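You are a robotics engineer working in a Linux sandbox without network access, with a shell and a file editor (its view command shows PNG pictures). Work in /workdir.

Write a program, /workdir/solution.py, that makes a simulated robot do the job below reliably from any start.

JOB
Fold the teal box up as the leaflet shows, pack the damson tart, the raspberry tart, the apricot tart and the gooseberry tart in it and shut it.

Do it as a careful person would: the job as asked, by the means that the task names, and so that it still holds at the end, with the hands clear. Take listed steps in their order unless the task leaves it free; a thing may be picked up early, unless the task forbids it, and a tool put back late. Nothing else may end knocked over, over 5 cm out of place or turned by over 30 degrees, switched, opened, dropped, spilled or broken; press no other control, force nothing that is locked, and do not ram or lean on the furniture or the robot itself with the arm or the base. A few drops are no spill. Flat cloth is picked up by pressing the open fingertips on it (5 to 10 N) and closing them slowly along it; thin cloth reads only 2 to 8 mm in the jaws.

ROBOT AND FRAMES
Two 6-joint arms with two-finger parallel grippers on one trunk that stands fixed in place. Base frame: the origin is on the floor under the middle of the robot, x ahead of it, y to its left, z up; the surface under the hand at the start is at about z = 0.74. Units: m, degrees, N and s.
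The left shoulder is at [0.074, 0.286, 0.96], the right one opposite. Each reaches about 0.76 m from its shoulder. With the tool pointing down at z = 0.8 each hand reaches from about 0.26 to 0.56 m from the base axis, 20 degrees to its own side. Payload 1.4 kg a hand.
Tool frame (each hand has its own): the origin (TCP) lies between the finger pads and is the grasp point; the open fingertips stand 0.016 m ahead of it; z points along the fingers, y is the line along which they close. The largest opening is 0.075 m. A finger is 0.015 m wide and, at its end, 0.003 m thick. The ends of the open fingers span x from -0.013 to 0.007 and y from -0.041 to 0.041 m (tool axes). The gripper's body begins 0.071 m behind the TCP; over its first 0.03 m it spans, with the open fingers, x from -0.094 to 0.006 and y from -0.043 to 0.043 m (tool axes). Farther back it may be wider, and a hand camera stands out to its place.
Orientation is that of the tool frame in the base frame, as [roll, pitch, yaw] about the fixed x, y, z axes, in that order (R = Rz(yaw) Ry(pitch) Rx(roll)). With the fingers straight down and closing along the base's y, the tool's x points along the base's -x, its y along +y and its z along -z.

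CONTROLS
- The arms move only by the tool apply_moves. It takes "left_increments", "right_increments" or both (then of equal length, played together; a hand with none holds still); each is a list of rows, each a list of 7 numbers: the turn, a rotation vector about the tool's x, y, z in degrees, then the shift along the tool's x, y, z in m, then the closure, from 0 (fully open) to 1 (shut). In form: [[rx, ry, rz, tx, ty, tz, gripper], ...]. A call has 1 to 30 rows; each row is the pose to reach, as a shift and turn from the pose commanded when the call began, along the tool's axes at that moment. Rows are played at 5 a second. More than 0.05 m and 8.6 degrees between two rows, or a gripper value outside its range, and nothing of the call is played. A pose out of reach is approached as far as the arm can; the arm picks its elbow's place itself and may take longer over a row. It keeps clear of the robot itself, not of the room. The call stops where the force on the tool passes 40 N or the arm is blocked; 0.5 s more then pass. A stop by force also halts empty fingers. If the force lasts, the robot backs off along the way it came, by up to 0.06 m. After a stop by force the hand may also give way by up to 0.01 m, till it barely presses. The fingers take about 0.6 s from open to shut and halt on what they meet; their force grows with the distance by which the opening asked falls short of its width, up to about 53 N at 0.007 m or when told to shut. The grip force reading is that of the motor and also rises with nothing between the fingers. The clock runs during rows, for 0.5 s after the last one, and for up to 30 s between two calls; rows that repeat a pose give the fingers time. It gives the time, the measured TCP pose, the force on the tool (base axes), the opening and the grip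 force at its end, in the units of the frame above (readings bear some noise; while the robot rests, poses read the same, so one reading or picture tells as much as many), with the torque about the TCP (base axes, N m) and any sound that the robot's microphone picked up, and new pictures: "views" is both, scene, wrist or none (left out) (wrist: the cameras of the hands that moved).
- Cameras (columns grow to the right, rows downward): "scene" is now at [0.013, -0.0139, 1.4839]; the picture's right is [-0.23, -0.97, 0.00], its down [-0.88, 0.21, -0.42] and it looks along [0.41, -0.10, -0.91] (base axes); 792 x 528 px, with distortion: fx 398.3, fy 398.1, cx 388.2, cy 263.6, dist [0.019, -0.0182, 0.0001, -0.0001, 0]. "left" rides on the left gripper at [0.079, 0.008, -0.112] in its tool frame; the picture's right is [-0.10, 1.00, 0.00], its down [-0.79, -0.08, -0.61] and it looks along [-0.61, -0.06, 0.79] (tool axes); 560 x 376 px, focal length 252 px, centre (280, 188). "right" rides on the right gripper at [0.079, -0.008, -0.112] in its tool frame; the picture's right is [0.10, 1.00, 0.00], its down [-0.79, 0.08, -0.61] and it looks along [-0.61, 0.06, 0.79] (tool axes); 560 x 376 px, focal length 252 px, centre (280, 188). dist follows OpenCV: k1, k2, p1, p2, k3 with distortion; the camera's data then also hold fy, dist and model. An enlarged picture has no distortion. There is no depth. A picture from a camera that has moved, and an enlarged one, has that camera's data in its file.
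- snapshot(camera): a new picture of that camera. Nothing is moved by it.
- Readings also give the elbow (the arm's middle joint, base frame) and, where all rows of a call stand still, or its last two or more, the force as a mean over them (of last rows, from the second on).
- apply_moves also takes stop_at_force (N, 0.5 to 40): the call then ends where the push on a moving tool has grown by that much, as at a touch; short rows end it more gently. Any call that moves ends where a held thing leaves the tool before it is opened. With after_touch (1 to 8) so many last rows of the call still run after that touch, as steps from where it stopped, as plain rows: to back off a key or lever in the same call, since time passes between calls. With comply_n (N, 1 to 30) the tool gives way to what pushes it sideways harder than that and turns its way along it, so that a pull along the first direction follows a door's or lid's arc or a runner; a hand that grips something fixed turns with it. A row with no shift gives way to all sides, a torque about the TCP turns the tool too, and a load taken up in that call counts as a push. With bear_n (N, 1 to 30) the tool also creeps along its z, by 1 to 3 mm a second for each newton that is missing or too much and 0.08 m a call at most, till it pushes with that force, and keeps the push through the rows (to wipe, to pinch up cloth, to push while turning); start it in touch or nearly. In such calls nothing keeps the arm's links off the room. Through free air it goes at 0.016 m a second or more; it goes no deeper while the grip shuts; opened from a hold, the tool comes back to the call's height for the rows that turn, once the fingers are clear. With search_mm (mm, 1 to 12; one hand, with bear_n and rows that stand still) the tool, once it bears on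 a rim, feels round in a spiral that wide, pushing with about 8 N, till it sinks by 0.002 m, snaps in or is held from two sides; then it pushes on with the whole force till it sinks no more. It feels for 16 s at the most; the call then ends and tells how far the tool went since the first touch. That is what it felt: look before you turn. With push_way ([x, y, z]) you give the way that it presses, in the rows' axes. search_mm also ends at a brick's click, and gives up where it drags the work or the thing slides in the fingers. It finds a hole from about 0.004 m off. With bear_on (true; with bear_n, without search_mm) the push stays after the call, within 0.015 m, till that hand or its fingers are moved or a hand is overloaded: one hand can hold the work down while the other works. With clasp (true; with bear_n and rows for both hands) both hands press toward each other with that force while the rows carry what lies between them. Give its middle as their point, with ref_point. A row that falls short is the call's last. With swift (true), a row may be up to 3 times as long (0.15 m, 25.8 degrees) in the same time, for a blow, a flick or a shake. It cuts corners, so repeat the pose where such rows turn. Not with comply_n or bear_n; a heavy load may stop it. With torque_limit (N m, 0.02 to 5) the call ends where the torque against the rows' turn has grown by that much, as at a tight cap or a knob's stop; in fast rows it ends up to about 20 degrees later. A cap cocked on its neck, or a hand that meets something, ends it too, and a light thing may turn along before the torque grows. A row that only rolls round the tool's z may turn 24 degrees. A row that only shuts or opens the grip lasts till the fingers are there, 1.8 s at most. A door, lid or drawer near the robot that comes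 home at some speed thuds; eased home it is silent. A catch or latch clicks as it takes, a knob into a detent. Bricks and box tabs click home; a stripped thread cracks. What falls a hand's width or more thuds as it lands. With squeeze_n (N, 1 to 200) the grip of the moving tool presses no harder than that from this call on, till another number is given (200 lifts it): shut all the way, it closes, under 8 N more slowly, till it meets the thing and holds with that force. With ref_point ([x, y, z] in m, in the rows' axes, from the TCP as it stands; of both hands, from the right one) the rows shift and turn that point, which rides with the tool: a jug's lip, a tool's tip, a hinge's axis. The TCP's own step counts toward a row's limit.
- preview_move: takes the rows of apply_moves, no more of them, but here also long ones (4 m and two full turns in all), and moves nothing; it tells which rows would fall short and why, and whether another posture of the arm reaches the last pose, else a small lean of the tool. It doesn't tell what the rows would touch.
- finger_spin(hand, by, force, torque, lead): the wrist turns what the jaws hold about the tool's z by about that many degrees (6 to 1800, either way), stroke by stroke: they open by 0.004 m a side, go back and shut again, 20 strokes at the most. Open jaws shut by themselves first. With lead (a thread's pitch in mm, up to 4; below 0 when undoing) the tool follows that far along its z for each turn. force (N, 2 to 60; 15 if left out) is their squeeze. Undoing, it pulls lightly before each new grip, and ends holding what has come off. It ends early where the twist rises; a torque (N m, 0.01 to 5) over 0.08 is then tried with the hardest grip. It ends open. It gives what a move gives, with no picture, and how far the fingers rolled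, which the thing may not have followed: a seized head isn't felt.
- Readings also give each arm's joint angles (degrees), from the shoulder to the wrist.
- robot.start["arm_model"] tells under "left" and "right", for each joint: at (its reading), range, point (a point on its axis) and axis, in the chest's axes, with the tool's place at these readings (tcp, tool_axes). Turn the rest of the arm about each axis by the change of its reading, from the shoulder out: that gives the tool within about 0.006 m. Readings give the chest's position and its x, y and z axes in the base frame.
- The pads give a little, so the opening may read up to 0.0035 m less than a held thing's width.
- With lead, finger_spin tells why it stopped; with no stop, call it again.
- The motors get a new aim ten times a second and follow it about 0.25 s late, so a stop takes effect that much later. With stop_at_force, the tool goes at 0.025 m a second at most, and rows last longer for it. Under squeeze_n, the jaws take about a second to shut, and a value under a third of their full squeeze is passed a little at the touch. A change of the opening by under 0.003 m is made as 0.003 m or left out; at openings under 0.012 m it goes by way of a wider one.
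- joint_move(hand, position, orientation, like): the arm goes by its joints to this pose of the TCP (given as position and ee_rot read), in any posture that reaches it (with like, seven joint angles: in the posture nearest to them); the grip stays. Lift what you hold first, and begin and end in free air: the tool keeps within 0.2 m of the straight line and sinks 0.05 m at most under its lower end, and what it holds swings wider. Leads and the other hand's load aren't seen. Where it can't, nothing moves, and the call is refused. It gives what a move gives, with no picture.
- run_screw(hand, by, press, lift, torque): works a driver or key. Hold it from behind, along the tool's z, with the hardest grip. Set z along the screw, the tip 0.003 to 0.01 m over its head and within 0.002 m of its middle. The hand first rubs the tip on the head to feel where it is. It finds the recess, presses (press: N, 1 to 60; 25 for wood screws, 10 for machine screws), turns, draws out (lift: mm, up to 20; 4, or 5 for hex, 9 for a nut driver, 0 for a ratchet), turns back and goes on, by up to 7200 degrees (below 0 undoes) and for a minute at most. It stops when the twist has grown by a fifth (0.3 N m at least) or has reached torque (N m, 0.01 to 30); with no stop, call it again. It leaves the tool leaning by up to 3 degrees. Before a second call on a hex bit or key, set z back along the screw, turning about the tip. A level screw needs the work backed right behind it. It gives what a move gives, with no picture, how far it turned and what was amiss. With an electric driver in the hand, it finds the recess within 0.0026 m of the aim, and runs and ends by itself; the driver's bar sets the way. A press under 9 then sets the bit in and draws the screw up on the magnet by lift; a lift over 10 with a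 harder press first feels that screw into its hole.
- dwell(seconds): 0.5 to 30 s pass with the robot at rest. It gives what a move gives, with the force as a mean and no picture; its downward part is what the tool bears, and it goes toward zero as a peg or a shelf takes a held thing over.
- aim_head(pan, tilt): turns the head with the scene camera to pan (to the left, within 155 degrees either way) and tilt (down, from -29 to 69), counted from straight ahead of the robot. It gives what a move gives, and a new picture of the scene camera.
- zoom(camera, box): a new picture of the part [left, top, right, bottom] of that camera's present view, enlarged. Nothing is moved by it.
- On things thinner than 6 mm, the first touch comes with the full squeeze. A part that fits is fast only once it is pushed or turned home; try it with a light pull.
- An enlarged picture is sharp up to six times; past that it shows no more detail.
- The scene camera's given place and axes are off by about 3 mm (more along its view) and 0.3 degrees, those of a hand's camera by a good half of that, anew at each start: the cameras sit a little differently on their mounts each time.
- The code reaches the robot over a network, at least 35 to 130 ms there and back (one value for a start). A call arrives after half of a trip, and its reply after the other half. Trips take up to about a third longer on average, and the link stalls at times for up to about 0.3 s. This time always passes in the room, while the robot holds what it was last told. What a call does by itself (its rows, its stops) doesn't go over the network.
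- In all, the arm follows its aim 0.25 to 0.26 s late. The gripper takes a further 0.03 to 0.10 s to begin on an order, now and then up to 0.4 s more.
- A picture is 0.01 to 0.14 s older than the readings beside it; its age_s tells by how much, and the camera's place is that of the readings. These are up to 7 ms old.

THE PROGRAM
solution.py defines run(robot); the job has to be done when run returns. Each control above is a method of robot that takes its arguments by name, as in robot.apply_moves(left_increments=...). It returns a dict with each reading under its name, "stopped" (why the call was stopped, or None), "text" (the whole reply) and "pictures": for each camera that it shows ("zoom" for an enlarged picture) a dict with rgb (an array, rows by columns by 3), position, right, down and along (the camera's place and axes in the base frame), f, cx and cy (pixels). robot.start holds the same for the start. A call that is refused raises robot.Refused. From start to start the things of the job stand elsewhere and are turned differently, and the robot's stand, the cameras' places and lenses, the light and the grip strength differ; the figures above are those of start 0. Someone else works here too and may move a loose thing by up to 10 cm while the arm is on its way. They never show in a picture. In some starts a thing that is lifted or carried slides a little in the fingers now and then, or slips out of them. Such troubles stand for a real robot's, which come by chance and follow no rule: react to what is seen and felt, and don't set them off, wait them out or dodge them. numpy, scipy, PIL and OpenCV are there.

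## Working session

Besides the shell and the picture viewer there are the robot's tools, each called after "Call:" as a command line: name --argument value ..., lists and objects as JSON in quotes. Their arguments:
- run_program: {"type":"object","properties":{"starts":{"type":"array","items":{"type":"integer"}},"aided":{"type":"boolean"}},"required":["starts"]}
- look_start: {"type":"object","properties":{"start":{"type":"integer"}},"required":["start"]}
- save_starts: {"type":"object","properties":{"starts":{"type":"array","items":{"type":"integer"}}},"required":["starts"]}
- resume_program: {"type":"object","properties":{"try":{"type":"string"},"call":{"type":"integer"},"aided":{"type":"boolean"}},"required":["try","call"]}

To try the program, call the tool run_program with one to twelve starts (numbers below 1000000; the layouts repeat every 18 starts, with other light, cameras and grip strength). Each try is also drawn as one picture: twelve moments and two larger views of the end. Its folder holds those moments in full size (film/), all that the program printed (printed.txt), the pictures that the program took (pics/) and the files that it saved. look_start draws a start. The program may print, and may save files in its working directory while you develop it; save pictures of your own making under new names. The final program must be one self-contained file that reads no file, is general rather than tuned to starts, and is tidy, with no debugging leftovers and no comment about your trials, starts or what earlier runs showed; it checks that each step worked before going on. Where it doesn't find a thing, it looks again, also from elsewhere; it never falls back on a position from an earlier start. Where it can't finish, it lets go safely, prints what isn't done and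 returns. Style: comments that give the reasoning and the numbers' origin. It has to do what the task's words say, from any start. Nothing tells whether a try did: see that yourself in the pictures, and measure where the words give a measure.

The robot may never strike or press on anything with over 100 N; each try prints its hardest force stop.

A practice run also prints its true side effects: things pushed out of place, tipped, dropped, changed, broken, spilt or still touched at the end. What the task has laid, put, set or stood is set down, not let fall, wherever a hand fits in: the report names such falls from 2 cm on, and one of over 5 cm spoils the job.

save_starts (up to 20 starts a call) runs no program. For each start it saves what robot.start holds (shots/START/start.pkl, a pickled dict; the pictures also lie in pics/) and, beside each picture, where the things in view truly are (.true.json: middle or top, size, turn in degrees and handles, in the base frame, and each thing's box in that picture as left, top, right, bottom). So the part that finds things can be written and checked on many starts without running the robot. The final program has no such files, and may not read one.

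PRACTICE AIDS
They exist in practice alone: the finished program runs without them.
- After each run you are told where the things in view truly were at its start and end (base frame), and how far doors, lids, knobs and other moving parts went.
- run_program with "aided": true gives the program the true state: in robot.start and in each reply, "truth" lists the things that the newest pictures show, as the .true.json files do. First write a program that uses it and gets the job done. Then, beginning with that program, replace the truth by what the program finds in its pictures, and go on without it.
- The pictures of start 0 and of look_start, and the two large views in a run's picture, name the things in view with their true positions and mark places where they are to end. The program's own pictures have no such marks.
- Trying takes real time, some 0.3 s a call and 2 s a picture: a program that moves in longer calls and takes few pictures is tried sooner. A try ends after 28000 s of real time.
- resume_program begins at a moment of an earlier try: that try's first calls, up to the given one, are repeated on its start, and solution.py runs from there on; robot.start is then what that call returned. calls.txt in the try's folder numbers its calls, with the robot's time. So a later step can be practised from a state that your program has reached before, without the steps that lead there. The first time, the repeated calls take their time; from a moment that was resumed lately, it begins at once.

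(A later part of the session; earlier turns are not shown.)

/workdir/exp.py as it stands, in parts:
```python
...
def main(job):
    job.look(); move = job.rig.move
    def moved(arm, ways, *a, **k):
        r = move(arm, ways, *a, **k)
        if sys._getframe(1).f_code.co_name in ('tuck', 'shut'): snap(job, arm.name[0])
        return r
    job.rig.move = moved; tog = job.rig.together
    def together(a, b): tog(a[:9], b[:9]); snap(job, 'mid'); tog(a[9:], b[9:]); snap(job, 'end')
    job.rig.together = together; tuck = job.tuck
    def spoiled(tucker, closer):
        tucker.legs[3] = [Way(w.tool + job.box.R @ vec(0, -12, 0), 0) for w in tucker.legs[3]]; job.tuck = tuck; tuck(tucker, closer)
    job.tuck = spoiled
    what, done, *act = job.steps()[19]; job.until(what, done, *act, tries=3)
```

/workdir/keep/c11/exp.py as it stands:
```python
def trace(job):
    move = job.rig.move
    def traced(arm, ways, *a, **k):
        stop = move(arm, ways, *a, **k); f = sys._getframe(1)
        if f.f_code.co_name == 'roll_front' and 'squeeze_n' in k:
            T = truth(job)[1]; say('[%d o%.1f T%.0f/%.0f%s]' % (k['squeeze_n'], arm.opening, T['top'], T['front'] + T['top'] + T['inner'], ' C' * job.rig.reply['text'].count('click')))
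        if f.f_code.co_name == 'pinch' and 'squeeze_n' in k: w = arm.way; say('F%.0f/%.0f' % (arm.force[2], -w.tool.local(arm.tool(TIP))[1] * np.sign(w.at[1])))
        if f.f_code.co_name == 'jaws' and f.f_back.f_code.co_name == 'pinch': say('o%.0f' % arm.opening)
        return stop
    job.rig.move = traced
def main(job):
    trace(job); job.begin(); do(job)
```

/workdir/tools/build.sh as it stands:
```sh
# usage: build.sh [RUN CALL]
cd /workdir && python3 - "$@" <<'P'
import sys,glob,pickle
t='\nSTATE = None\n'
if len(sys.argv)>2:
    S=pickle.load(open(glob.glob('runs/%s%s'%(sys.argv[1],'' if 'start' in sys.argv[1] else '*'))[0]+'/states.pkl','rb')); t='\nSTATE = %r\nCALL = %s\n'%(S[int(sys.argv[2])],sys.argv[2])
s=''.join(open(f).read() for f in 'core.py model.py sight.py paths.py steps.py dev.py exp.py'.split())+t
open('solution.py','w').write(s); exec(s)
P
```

```bash
cd /workdir && ls runs/083_start80/pics | head -80; cat dev.py; cat tools/mont.py; cat runs/083_start80/calls.txt | tail -105 | cut -c1-200
```

```text
792_zoom.json
792_zoom.png
796_scene.json
796_scene.png
797_zoom.json
797_zoom.png
798_zoom.json
798_zoom.png
801_zoom.json
801_zoom.png
806_zoom.json
806_zoom.png
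808_zoom.json
808_zoom.png
810_zoom.json
810_zoom.png
812_zoom.json
812_zoom.png
814_zoom.json
814_zoom.png
816_zoom.json
816_zoom.png
818_zoom.json
818_zoom.png
820_zoom.json
820_zoom.png
823_zoom.json
823_zoom.png
825_zoom.json
825_zoom.png
832_zoom.json
832_zoom.png
833_zoom.json
833_zoom.png
836_zoom.json
836_zoom.png
840_zoom.json
840_zoom.png
843_zoom.json
843_zoom.png
845_zoom.json
845_zoom.png
847_zoom.json
847_zoom.png
849_zoom.json
849_zoom.png
851_zoom.json
851_zoom.png
853_zoom.json
853_zoom.png
855_zoom.json
855_zoom.png
858_zoom.json
858_zoom.png
860_zoom.json
860_zoom.png
867_zoom.json
867_zoom.png
868_zoom.json
868_zoom.png
871_zoom.json
871_zoom.png
875_zoom.json
875_zoom.png
877_zoom.json
877_zoom.png
879_zoom.json
879_zoom.png
881_zoom.json
881_zoom.png
883_zoom.json
883_zoom.png
885_zoom.json
885_zoom.png
900_zoom.json
900_zoom.png
901_zoom.json
901_zoom.png


# ---------------------------------------------------------------- practice only
import pickle, sys, time, traceback
np.set_printoptions(precision=1, suppress=True, linewidth=200)
NAMES = {'left side':'sideL','right side':'sideR','left front ear':'fearL','right front ear':'fearR','left back ear':'bearL','right back ear':'bearR',
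         'front wall':'front','wall top':'top','inner wall':'inner','back wall':'back','lid':'lid','lid flap':'flap','left lid wing':'wingL','right lid wing':'wingR'}
MID = {'base':(0,0,0),'sideL':(-105.6,0,0),'sideR':(105.6,0,0),'fearL':(-106,-112.7,0),'fearR':(106,-112.7,0),'bearL':(-106,110.7,0),'bearR':(106,110.7,0),
       'front':(0,-110.7,0),'top':(0,-138.1,0),'back':(0,110.8,0),'lid':(0,216.5,0),'flap':(0,317.5,0)}
class Spy:
    """counts the calls and keeps the newest truth"""
    def __init__(self, robot): self.robot, self.calls, self.truth, self.pics = robot, 0, robot.start.get('truth', []), 0; self.start, self.Refused = robot.start, robot.Refused
    def resume(self, calls):
        self.calls = calls; self.start = dict(self.dwell(seconds=.5)); self.start['pictures'] = {h: {'rgb': np.zeros((376, 560, 3))} for h in ('left', 'right')}; return self
    def __getattr__(self, name):
        def call(**k):
            self.calls += 1
            r = getattr(self.robot, name)(**k)
            if r.get('truth'): self.truth = r['truth']
            if name == 'zoom': self.pics += 1; self.zoomed = [self.pics, r['pictures']['zoom']['f'], r['pictures']['zoom']['cx']]
            if r.get('stopped'): say('   STOP #%d %s' % (self.calls, r['stopped'].split(';')[0].split('(the read')[0].replace('stopped in ', '').replace('the force on the tool passed its limit at', 'force')[:120]))
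            if 'thud' in r['text'].lower() or 'crack' in r['text'].lower(): say('   SOUND ' + r['text'][-200:])
            return r
        return call
LINES = []
def say(*a): print(*a); LINES.append(' '.join(map(str, a)))
TRUE = dict.fromkeys(PANELS, 0.0)
def truth(job):
    things = job.rig.robot.truth
    T = {t['name'][9:]: t for t in things if t['name'].startswith('teal box')}
    for k, n in NAMES.items():
        TRUE[n] = T[k]['now'] if k in T else job.angles[n]
    tarts = {t['name'].split()[0]: vec(*t['centre']) * 1000 - 9 * EZ for t in things if t['name'].endswith('tart')}
    F = panel_frames(TRUE); A, B = [], []
    for k, n in list(NAMES.items()) + [('', 'base')]:
        if k in T and n in MID: A.append(F[n](MID[n])[:2]); B.append(np.array(T[k]['centre'][:2]) * 1000)
    if len(A) < 3: return None, TRUE, tarts
    A, B = np.array(A), np.array(B); a, b = A - A.mean(0), B - B.mean(0)
    yaw = atan2((a[:,0]*b[:,1]-a[:,1]*b[:,0]).sum(), (a*b).sum()); c = B.mean(0) - turn(yaw*EZ)[:2,:2] @ A.mean(0)
    return level(*c, 740, yaw), TRUE, tarts
SCORE = [0]
_sight_box = sight_box
def sight_box(*a):
    r = _sight_box(*a); SCORE.append(r[0])
    return r
_find_tart, LOW = find_tart, {}
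def find_tart(view, name, middle, reach, cell, table):
    r = _find_tart(view, name, middle, reach, cell, table)
    if cell < 1 and 0.3 < r[1] < min(0.5, LOW.get(name, 1) - 0.03): LOW[name] = r[1]; say('  weak %s %.2f' % (name, r[1]))
    return r
VERBOSE = [0]; STATES = {}
def save(job):
    state = dict(zoom=job.rig.robot.zoomed, job={k: v for k, v in vars(job).items() if k in ('box', 'angles', 'guesses', 'table', 'boards', 'signs', 'tarts', 'things') or type(v) in (int, float, bool, np.bool_)},
        arms=[{k: getattr(a, k) for k in ('error', 'mount', 'calibrated', 'parked')} for a in (job.left, job.right)], head=job.head.error, clicks=job.rig.clicks)
    def plain(v):
        if isinstance(v, Frame): return ('F', v.p.round(3).tolist(), rotvec(v.R).round(5).tolist())
        if isinstance(v, np.ndarray): return ('A', v.round(3).tolist())
        if isinstance(v, dict): return {k: plain(x) for k, x in v.items() if k != 'things'}
        if isinstance(v, list): return [plain(x) for x in v]
        return v.item() if isinstance(v, np.generic) else v
    STATES[job.rig.robot.calls] = plain(state); pickle.dump(STATES, open('states.pkl', 'wb'))
def restore(job, S):
    def rich(v):
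        if isinstance(v, tuple) and v[0] == 'F': return Frame(v[1], turn(v[2]))
        if isinstance(v, tuple) and v[0] == 'A': return np.array(v[1])
        if isinstance(v, dict): return {k: rich(x) for k, x in v.items()}
        return [rich(x) for x in v] if isinstance(v, list) else v
    S = rich(S); vars(job).update(S['job']); job.head.error = S['head']; job.rig.clicks = S['clicks']; job.take_stock(); job.table = job.table or [vec(243,-470,740),vec(760,740,740)]
    for arm, a in zip((job.left, job.right), S['arms']):
        vars(arm).update(a); arm.correct(arm.error); arm.take(job.rig.reply); arm.settle(); arm.way.opening = 0 if arm.opening < 2 else arm.opening; job.rig.sync(arm)
def watch(job):
    look, move, choose, arrange, shift = job.look, job.rig.move, job.choose, job.arrange, job.shift
    shown = dict(job.angles)
    def looked():
        del SCORE[:]; look(); box, T, tarts = truth(job); save(job)
        s = '#%d s%.0f%s (%.0f %.0f %.0f)' % (job.rig.robot.calls, 100 * max(SCORE), '!' * ((len(SCORE) - 1) // 3), *job.box.p[:2], job.box.yaw)
        for k, v in job.angles.items():
            if (abs(v - shown[k]) > 3.5 and not (k != 'front' and v == LOCKED.get(k))) or (box and abs(v - T[k]) > 4 and k not in ('top', 'inner')): s += ' %s=%.0f' % (k, v) + ('(%.0f)' % T[k] if box and abs(T[k] - v) > 2 else ''); shown[k] = v
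        for k in FILLINGS:
            if job.angles['lid'] > 80: pass
            elif k not in job.tarts: s += ' no-' + k
            elif k in tarts and np.abs(job.tarts[k] - tarts[k]).max() > 11: s += ' %s off %s' % (k, job.tarts[k] - tarts[k])
            elif job.is_packed(k) and k not in shown: s += ' %s at %s' % (k, job.box.local(job.tarts[k])[:2]); shown[k] = 1
        if len(job.boards) != 1 or len(job.signs) != 1: s += ' boards %d signs %d' % (len(job.boards), len(job.signs))
        say(s + (' clicks %d' % job.rig.clicks if job.rig.clicks != shown.get('c', 0) else '')); shown['c'] = job.rig.clicks
    def arranged(*a, **k):
        t = time.time(); plans = arrange(*a, **k); say('  %s %s' % (sys._getframe(1).f_code.co_name, ' '.join('%s%.0f' % (p.arm.name[0], p.merit) for p in plans))); return plans
    def shifted(goal, paths, slide): say('  %s>(%.0f %.0f %.0f)' % ('-~'[paths is dragging], *goal.p[:2], goal.yaw)); r = shift(goal, paths, slide); r or say('NO'); return r
    def traced(arm, ways, *a, **k):
        stop = move(arm, ways, *a, **k)
        f = sys._getframe(1)
        while f.f_code.co_name in ('jaws', 'reach'): f = f.f_back
        if VERBOSE[0] and job.box and f.f_code.co_name != 'travel':
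            w = arm.way; at = job.box.local(arm.tool(w.at)); e = at - job.box.local(w.tool(w.at)); old = dict(TRUE); T = truth(job)[1]
            print('    %s:%s at' % (f.f_code.co_name, arm.name[0]), at, 'e', e, 'F', (arm.force @ job.box.R).round(), 'o%.1f g%.0f' % (arm.opening, arm.grip),
                  ' '.join('%s=%.0f' % (k, v) for k, v in T.items() if abs(v - old[k]) > 1), 'CLICK' if 'click' in job.rig.reply['text'].lower() else '')
        return stop
    job.look, job.rig.move, job.arrange, job.shift = looked, traced, arranged, shifted
def run(robot):
    job = Job(Spy(robot).resume(CALL) if STATE else Spy(robot)); watch(job); t = time.time()
    try:
        if STATE: restore(job, STATE)
        main(job)
    except Exception: say(traceback.format_exc()[-700:] if sys.exc_info()[0] is not Failed else 'FAILED %s' % sys.exc_info()[1])
    print('END calls %d real %.0fs' % (job.rig.robot.calls, time.time() - t)); print('\n' * 3000 + LINES[-1][-100:])
TAIL = 2
def do(job, first=0, last=99):
    for what, done, *act in job.steps()[first:last]:
        if not done(): say('==', act[1] if len(act) > 1 and isinstance(act[1], str) else what)
        job.until(what, done, *act)
def probe(job, arm, tag=''):
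    """the true fingertips, from the hand's camera"""
    job.rig.wait(.5); view = View(job.rig.zoom(arm.name, (0, 0), (560, 376)), arm.tool * arm.mount)
    view.teal[hand_shadow(view, arm.mount, arm.opening)] = np.nan
    seen = fit_box(view, job.box, job.angles, (12, 8, 5, 3, 2, 1.5, 1.5), vec(30, 30, 15, 4, 4, 4))[0]
    f = lambda box, tool: '%s %s' % tuple(box.local(tool(fingertip(s, arm.opening))) for s in (1, -1))
    print('  probe', tag, 'cam', f(seen, arm.tool), 'read', f(job.box, arm.tool), 'plan', f(job.box, arm.way.tool), 'o%.1f' % arm.opening, border_score(view, seen, job.angles))
def snap(job, lo=(-90,-110,0), hi=(90,110,130)):
    job.head.view(job.box(np.array(list(itertools.product(*zip(lo, hi))), float)), 5)
    print('      ', ' '.join('%s=%.0f' % (NAMES[t['name'][9:]], t['now']) for t in job.rig.robot.truth if 'now' in t and NAMES[t['name'][9:]] in family('back')))
import sys,cv2,glob,numpy as np
# usage: mont.py run pattern cols [width] [first] [last]
run=sorted(glob.glob('runs/'+sys.argv[1]+'*'))[-1]
fs=sorted(sum([glob.glob(run+'/pics/*'+p+'.png') for p in sys.argv[2].split(',')],[])); cols=int(sys.argv[3]); w=int(sys.argv[4]) if len(sys.argv)>4 else 792
if len(sys.argv)>5: fs=fs[int(sys.argv[5]):(int(sys.argv[6]) if len(sys.argv)>6 else None)]
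ims=[]
for f in fs:
    im=cv2.resize(cv2.imread(f),(w,w*2//3),interpolation=cv2.INTER_AREA); im=(255*(im/255.)**0.7).astype(np.uint8)
    cv2.putText(im,f.split('/')[-1][:-4],(3,14),0,0.5,(0,255,255),1); ims.append(im)
while len(ims)%cols: ims.append(0*ims[0])
cv2.imwrite('/tmp/a.png',np.vstack([np.hstack(ims[i:i+cols]) for i in range(0,len(ims),cols)]))
731 2108.8 s joint_move
732 2109.9 s aim_head
733 2110.0 s zoom
734 2110.1 s zoom
735 2118.1 s apply_moves
736 2120.7 s apply_moves
737 2120.7 s zoom
738 2124.6 s apply_moves
739 2129.2 s apply_moves
740 2135.8 s apply_moves
741 2137.5 s apply_moves
742 2137.5 s zoom
743 2139.3 s apply_moves
744 2139.3 s zoom
745 2140.7 s apply_moves
746 2140.8 s zoom
747 2142.3 s apply_moves
748 2142.4 s zoom
749 2144.8 s apply_moves
750 2144.8 s zoom
751 2147.0 s apply_moves
752 2147.0 s zoom
753 2148.4 s apply_moves
754 2148.4 s zoom
755 2149.8 s apply_moves
756 2149.9 s zoom
757 2162.4 s dwell
758 2164.0 s apply_moves
759 2164.0 s zoom
760 2165.0 s apply_moves
761 2165.1 s zoom
762 2171.7 s apply_moves
763 2173.4 s apply_moves
764 2174.2 s joint_move
765 2180.8 s apply_moves
766 2183.1 s apply_moves
767 2183.9 s joint_move
768 2183.9 s zoom
769 2184.1 s zoom
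770 2203.1 s apply_moves
771 2205.9 s apply_moves
772 2205.9 s zoom
773 2210.0 s apply_moves
774 2216.2 s apply_moves
775 2220.2 s apply_moves
776 2220.2 s zoom
777 2222.0 s apply_moves
778 2222.1 s zoom
779 2223.2 s apply_moves
780 2223.3 s zoom
781 2225.2 s apply_moves
782 2225.3 s zoom
783 2227.6 s apply_moves
784 2227.7 s zoom
785 2229.9 s apply_moves
786 2229.9 s zoom
787 2231.5 s apply_moves
788 2231.5 s zoom
789 2232.9 s apply_moves
790 2232.9 s zoom
791 2245.5 s dwell
792 2247.0 s apply_moves
793 2247.1 s zoom
794 2248.1 s apply_moves
795 2248.1 s zoom
796 2254.7 s apply_moves
797 2256.5 s apply_moves
798 2257.2 s joint_move
799 2263.8 s apply_moves
800 2266.2 s apply_moves
801 2266.9 s joint_move
802 2267.0 s zoom
803 2267.1 s zoom
804 2286.5 s apply_moves
805 2289.1 s apply_moves
806 2289.1 s zoom
807 2292.8 s apply_moves
808 2299.0 s apply_moves
809 2303.0 s apply_moves
810 2303.0 s zoom
811 2305.2 s apply_moves
812 2305.2 s zoom
813 2306.4 s apply_moves
814 2306.4 s zoom
815 2308.4 s apply_moves
816 2308.5 s zoom
817 2310.8 s apply_moves
818 2310.9 s zoom
819 2313.0 s apply_moves
820 2313.1 s zoom
821 2314.1 s apply_moves
822 2318.2 s apply_moves
823 2318.9 s apply_moves
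824 2320.3 s apply_moves
825 2321.8 s apply_moves
826 2322.6 s apply_moves
827 2324.3 s apply_moves
828 2325.9 s apply_moves
829 2330.9 s apply_moves
830 2331.6 s joint_move
831 2338.2 s apply_moves
832 2340.4 s apply_moves
833 2341.1 s joint_move
834 2341.2 s zoom
835 2341.3 s zoom
```

```bash
cd /workdir && python3 tools/mont.py 083 zoom 4 480 5 15 && cp /tmp/a.png /tmp/b.png && python3 tools/mont.py 083 zoom 4 480 18 30
```

```text
(no output)
```

View /tmp/b.png

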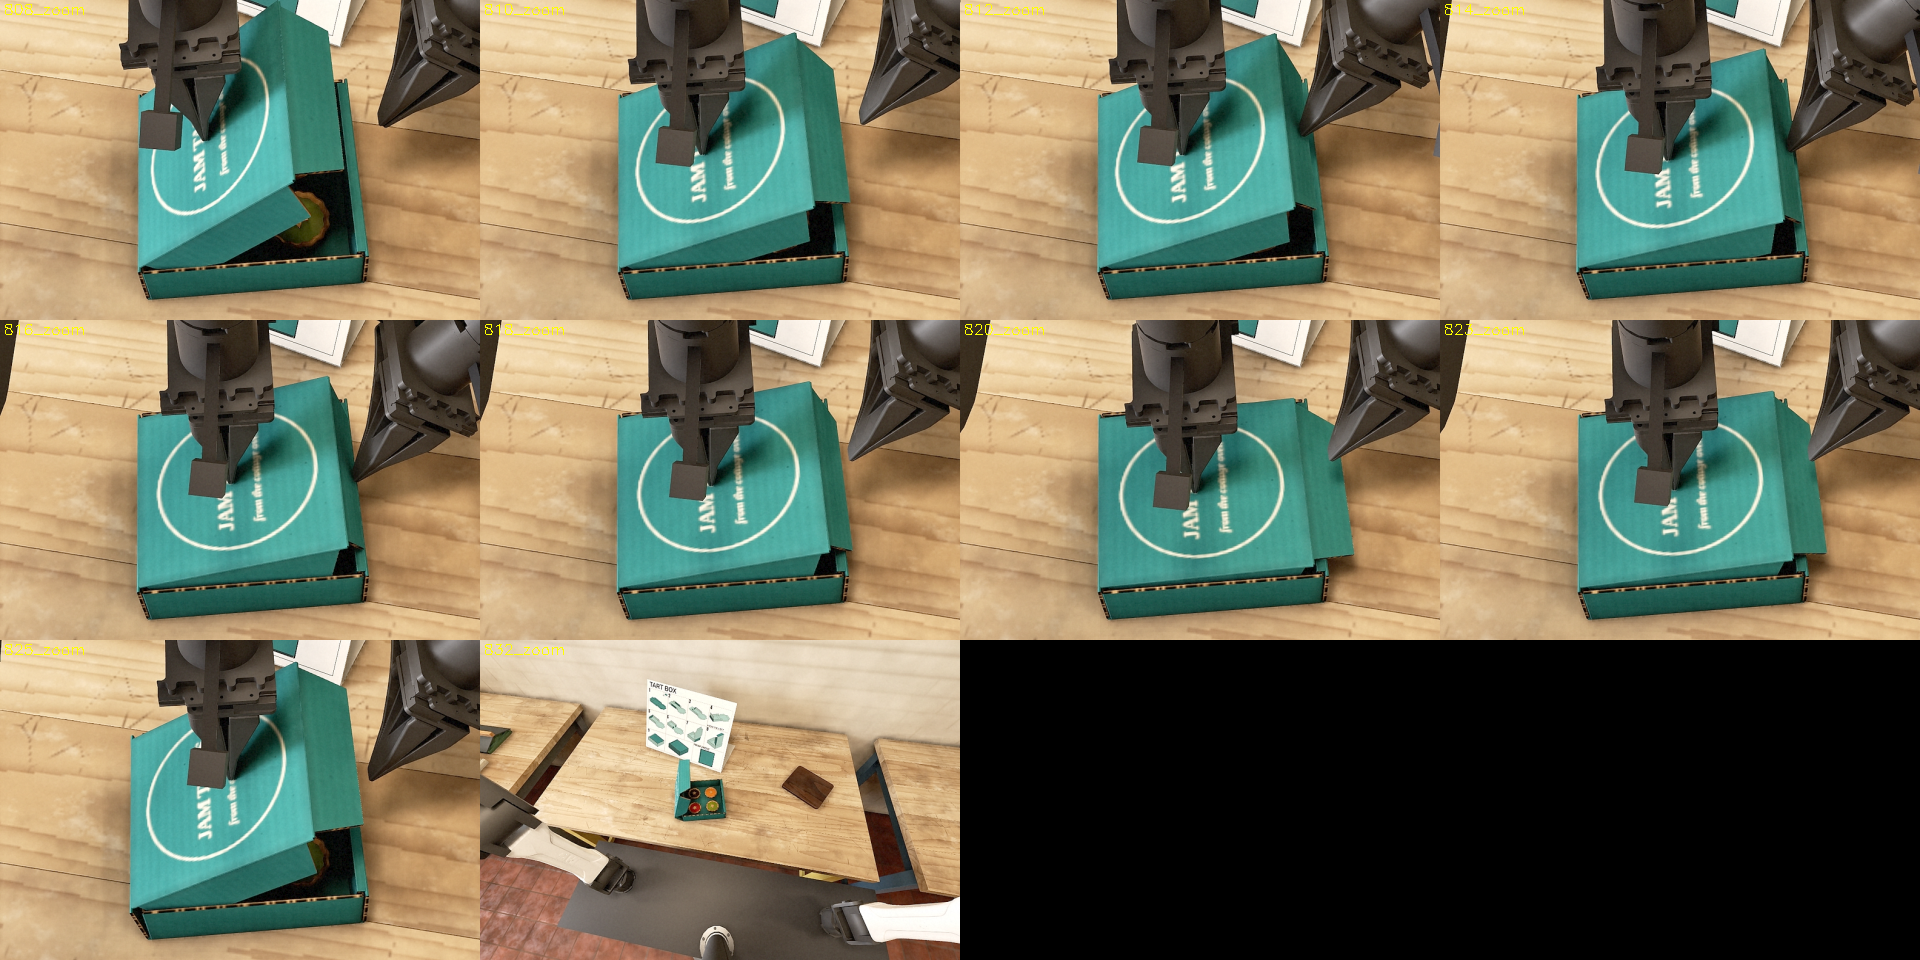

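View /tmp/a.png

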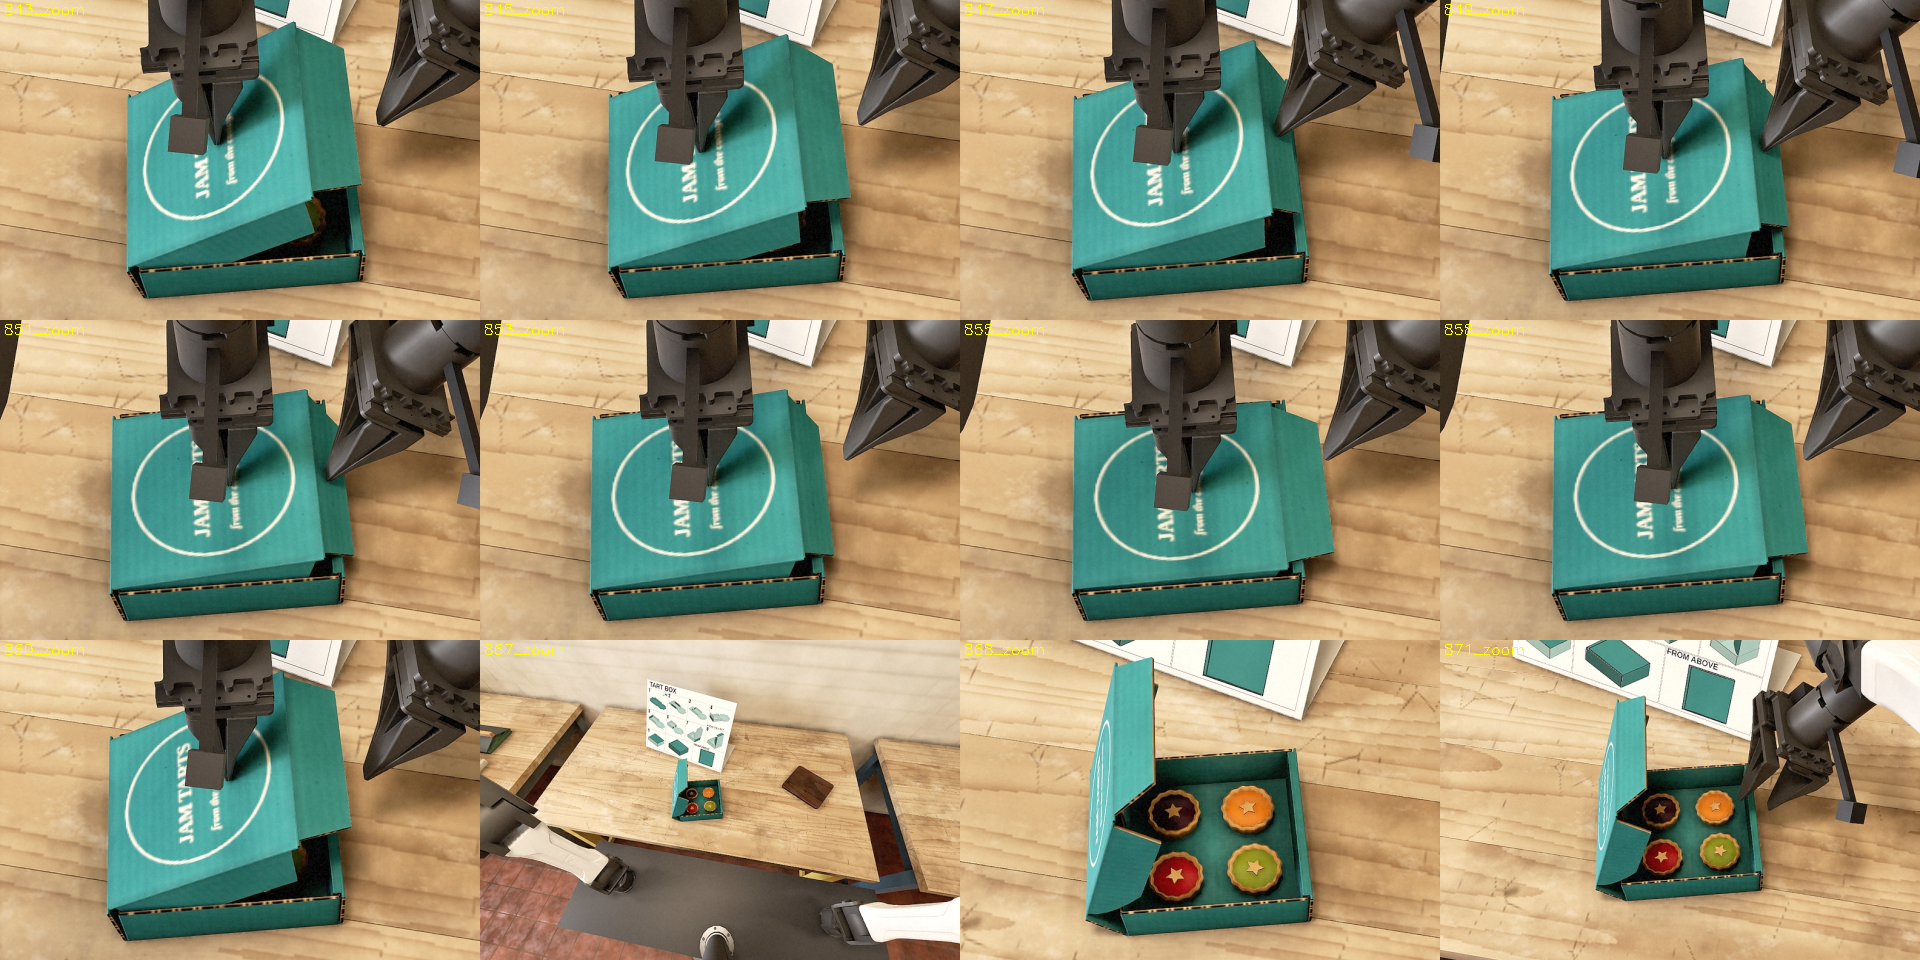

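```bash
cd /workdir
cp exp.py keep/exp_shut.py && sed -i 's/^    job.tuck = spoiled$//; s/tries=3/tries=1/' exp.py && sh tools/build.sh 080_start80 728; for d in runs/079* runs/080*; do grep -h -o 'flap=[0-9]*' $d/printed.txt | head -2 | tr '\n' ' '; echo -n '| '; done
```

```text
flap=71 | flap=71 flap=90 | flap=71 flap=90 | flap=71 flap=91 | flap=71 | | flap=71 flap=90 | | flap=71 flap=89 | flap=71 flap=91 | flap=70 flap=91 | flap=71 flap=79 | flap=72 flap=90 | flap=70 flap=89 | flap=71 flap=90 | flap=72 flap=90 | flap=71 flap=90 | flap=71 flap=90 | 
```

Call:
resume_program --try "080_start80" --call 728 --aided true

```text
start 80: the program ran to its end; ended at 2176 s after 39 calls; force stops 0; side effects: none; picture: runs/084_start80/film.png
truly, at the start (base frame, m): teal box middle [0.388, 0.035, 0.741], turned -2.0 degrees; damson tart middle [0.526, -0.325, 0.761], turned -32.0 degrees; teal box inside top [0.388, 0.037, 0.743], turned -2.0 degrees; raspberry tart middle [0.598, -0.369, 0.761], turned -9.0 degrees; apricot tart middle [0.574, -0.248, 0.761], turned 14.0 degrees; gooseberry tart middle [0.645, -0.293, 0.761], turned 37.0 degrees; teal box left side middle [0.282, 0.039, 0.741], turned to 0.0 degrees (shut 90.0, open 0.0); teal box left back ear middle [0.286, 0.149, 0.741], turned to 0.0 degrees (shut 90.0, open 0.0); teal box left front ear middle [0.278, -0.074, 0.741], turned to -0.0 degrees (shut 90.0, open 0.0); teal box back wall middle [0.391, 0.146, 0.741], turned to -0.0 degrees (shut 90.0, open 0.0); teal box front wall middle [0.384, -0.076, 0.741], turned to -0.0 degrees (shut 90.0, open 0.0); teal box wall top middle [0.383, -0.103, 0.741], turned to -0.0 degrees (shut 90.0, open 0.0); teal box left lid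 wing middle [0.3, 0.258, 0.741], turned to 0.0 degrees (shut 90.0, open 0.0); teal box inner wall middle [0.382, -0.13, 0.741], turned to 0.0 degrees (shut 90.0, open 0.0); teal box right side middle [0.493, 0.031, 0.741], turned to 0.0 degrees (shut 90.0, open 0.0); teal box lid middle [0.395, 0.251, 0.741], turned to 0.0 degrees (shut 90.0, open 0.0)
truly, at the end (base frame, m): teal box middle [0.423, 0.148, 0.741], turned 15.0 degrees; damson tart middle [0.451, 0.193, 0.752], turned -17.0 degrees; teal box inside top [0.422, 0.15, 0.743], turned 15.0 degrees; raspberry tart middle [0.382, 0.174, 0.752], turned 5.0 degrees; apricot tart middle [0.468, 0.122, 0.752], turned -14.0 degrees; gooseberry tart middle [0.403, 0.103, 0.752], turned 23.0 degrees
truly, parts that move: teal box left side turns from 90 (shut) to 0 (open) degrees: 0 at the start, 0 to 89.4 on the way, 89.4 at the end; teal box left back ear turns from 90 (shut) to 0 (open) degrees: 0 at the start, 0 to 90 on the way, 90 at the end; teal box left front ear turns from 90 (shut) to 0 (open) degrees: -0 at the start, -0 to 89.6 on the way, 89.6 at the end; teal box back wall turns from 90 (shut) to 0 (open) degrees: -0 at the start, -0 to 90.5 on the way, 57.6 at the end; teal box front wall turns from 90 (shut) to 0 (open) degrees: -0 at the start, -0 to 89.4 on the way, 89.4 at the end; teal box wall top turns from 90 (shut) to 0 (open) degrees: -0 at the start, -0 to 85.6 on the way, 85.5 at the end; teal box left lid wing turns from 90 (shut) to 0 (open) degrees: 0 at the start, 0 to 87.5 on the way, 87.3 at the end; teal box inner wall turns from 90 (shut) to 0 (open) degrees: 0 at the start, 0 to 93.6 on the way, 93.6 at the end

















































































































































































































































































































































































































































































































































































































































































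


























































































































































































































































































































































































































































































































































































































































































































































































































































































































































































































































































































































































































































































































































































































































































































































































































































































































































































































































































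FAILED shutting the lid
```

```bash
cd /workdir && grep -v '^$' runs/084_start80/printed.txt | cut -c1-200; grep -v '^$' runs/082_start80/printed.txt | cut -c1-200 | head -30;  python3 tools/mont.py 084 zoom 4 480 6 14
```

```text
#734 s97 (423 141 15) front=90 back=28 flap=71 bearR=87 wingR=87 bearL=87 wingL=85 damson at [37.2 37. ] raspberry at [-34.2  35.8] apricot at [ 36.1 -35.1] gooseberry at [-31.2 -36.7] clicks 2
  shut r8 l8
    l 4 B90 L47 F71 l [1.7 1.7] r [-0.3 -0.2] box -2
    r 5 B90 L47 F71 l [1.4 0.6] r [ 0.4 -0.6] box -2
    l 6 B90 L64 F71 l [ 1.1 -1.2] r [0.3 0.1] box -2
    r 7 B85 L72 F97 l [ 4.2 -1.2] r [3.1 3.3] box 6
    mid 8 B86 L79 F91 l [ 3.6 -0.9] r [3.2 2.3] box 7
    end 9 B86 L80 F88 l [4.4 5. ] r [4.2 3.3] box 7
shutting the lid: the lid caught on a wall
#767 s92 (422 144 15) back=50 lid=46
FAILED shutting the lid
END calls 767 real 104s
FAILED shutting the lid
#734 s97 (423 141 15) front=90 back=28 flap=71 bearR=87 wingR=87 bearL=87 wingL=85 damson at [37.1 37. ] raspberry at [-34.2  35.8] apricot at [ 36.1 -35.1] gooseberry at [-31.2 -36.7] clicks 2
       flap=71 wingL=85 lid=-1 wingR=86
  shut r8 l8
    moved:r at [  0.7 -83.2  79.9] e [ 0.7 -2.1 -0.1] F [-13.  -2.   1.] o41.3 g0 back=29 lid=1 
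    moved:r at [ -0.4 -81.   37.9] e [-0.4  0.1 -0.1] F [ 3. -1. -0.] o22.2 g0  
    moved:l at [ -1.1 293.1  93.1] e [-1.1 -0.8  1.8] F [2. 2. 2.] o0.0 g3 back=28 lid=-1 
    moved:l at [ -1.   19.5 102.9] e [-1.   0.8  1.8] F [-0.  1.  3.] o0.0 g3 back=90 lid=47 
       lid=47 wingR=86 flap=71 wingL=86 back=90
    moved:r at [  -1.1 -108.5  103.6] e [-1.1  1.1 -0. ] F [-10.   0.   0.] o0.0 g45  
       lid=47 flap=71 wingR=86 wingL=86 back=90
    moved:l at [-0.8  9.5 82.7] e [-0.8  1.2 -0.4] F [-4.  3.  2.] o0.0 g3 lid=63 wingL=87 
       lid=63 flap=71 wingR=87 wingL=87 back=90
    moved:r at [ -0.9 -68.   91.8] e [-0.9 -3.4  0.2] F [-8. -2.  0.] o0.0 g44 back=88 lid=67 flap=101 
       flap=101 lid=67 wingR=87 wingL=87 back=88
       flap=91 lid=82 wingR=88 wingL=88 back=86
    moved:r at [  -0.5 -101.9   86.4] e [-0.5 -0.9 -1.5] F [-6. -0. -2.] o0.0 g44 back=86 lid=82 flap=91 
       lid=82 flap=91 wingR=88 wingL=88 back=86
    moved:l at [-0.5  3.8 47.6] e [-0.5  2.2 -3.8] F [-2.  2.  3.] o0.0 g3 lid=93 flap=87 
       lid=93 flap=87 wingR=88 wingL=88 back=87
       lid=93 flap=87 wingR=88 wingL=88 back=87
    moved:l at [ 0.3  1.4 57.9] e [ 0.3 -0.2 -1.5] F [ 1. -0. -2.] o0.0 g2  
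       lid=93 flap=87 wingR=88 wingL=88 back=87
    moved:l at [  0.3   1.6 100. ] e [ 0.3  0.  -1.4] F [-3.  2. -1.] o0.0 g3  
       lid=93 flap=87 wingR=88 wingL=88 back=87
    moved:l at [-123.3  523.9  278.9] e [ 0.2  0.6 -0.2] F [1. 1. 0.] o0.0 g3  
    moved:r at [-440.5 -668.1  277.9] e [ 1.1 -0.7 -0.3] F [ 0.  2. -4.] o0.0 g43 flap=90 wingL=85 
#769 s95 (425 134 15) back=86 lid=93 flap=90
       
END calls 770 real 116s
#769 s95 (425 134 15) back=86 lid=93 flap=90
```

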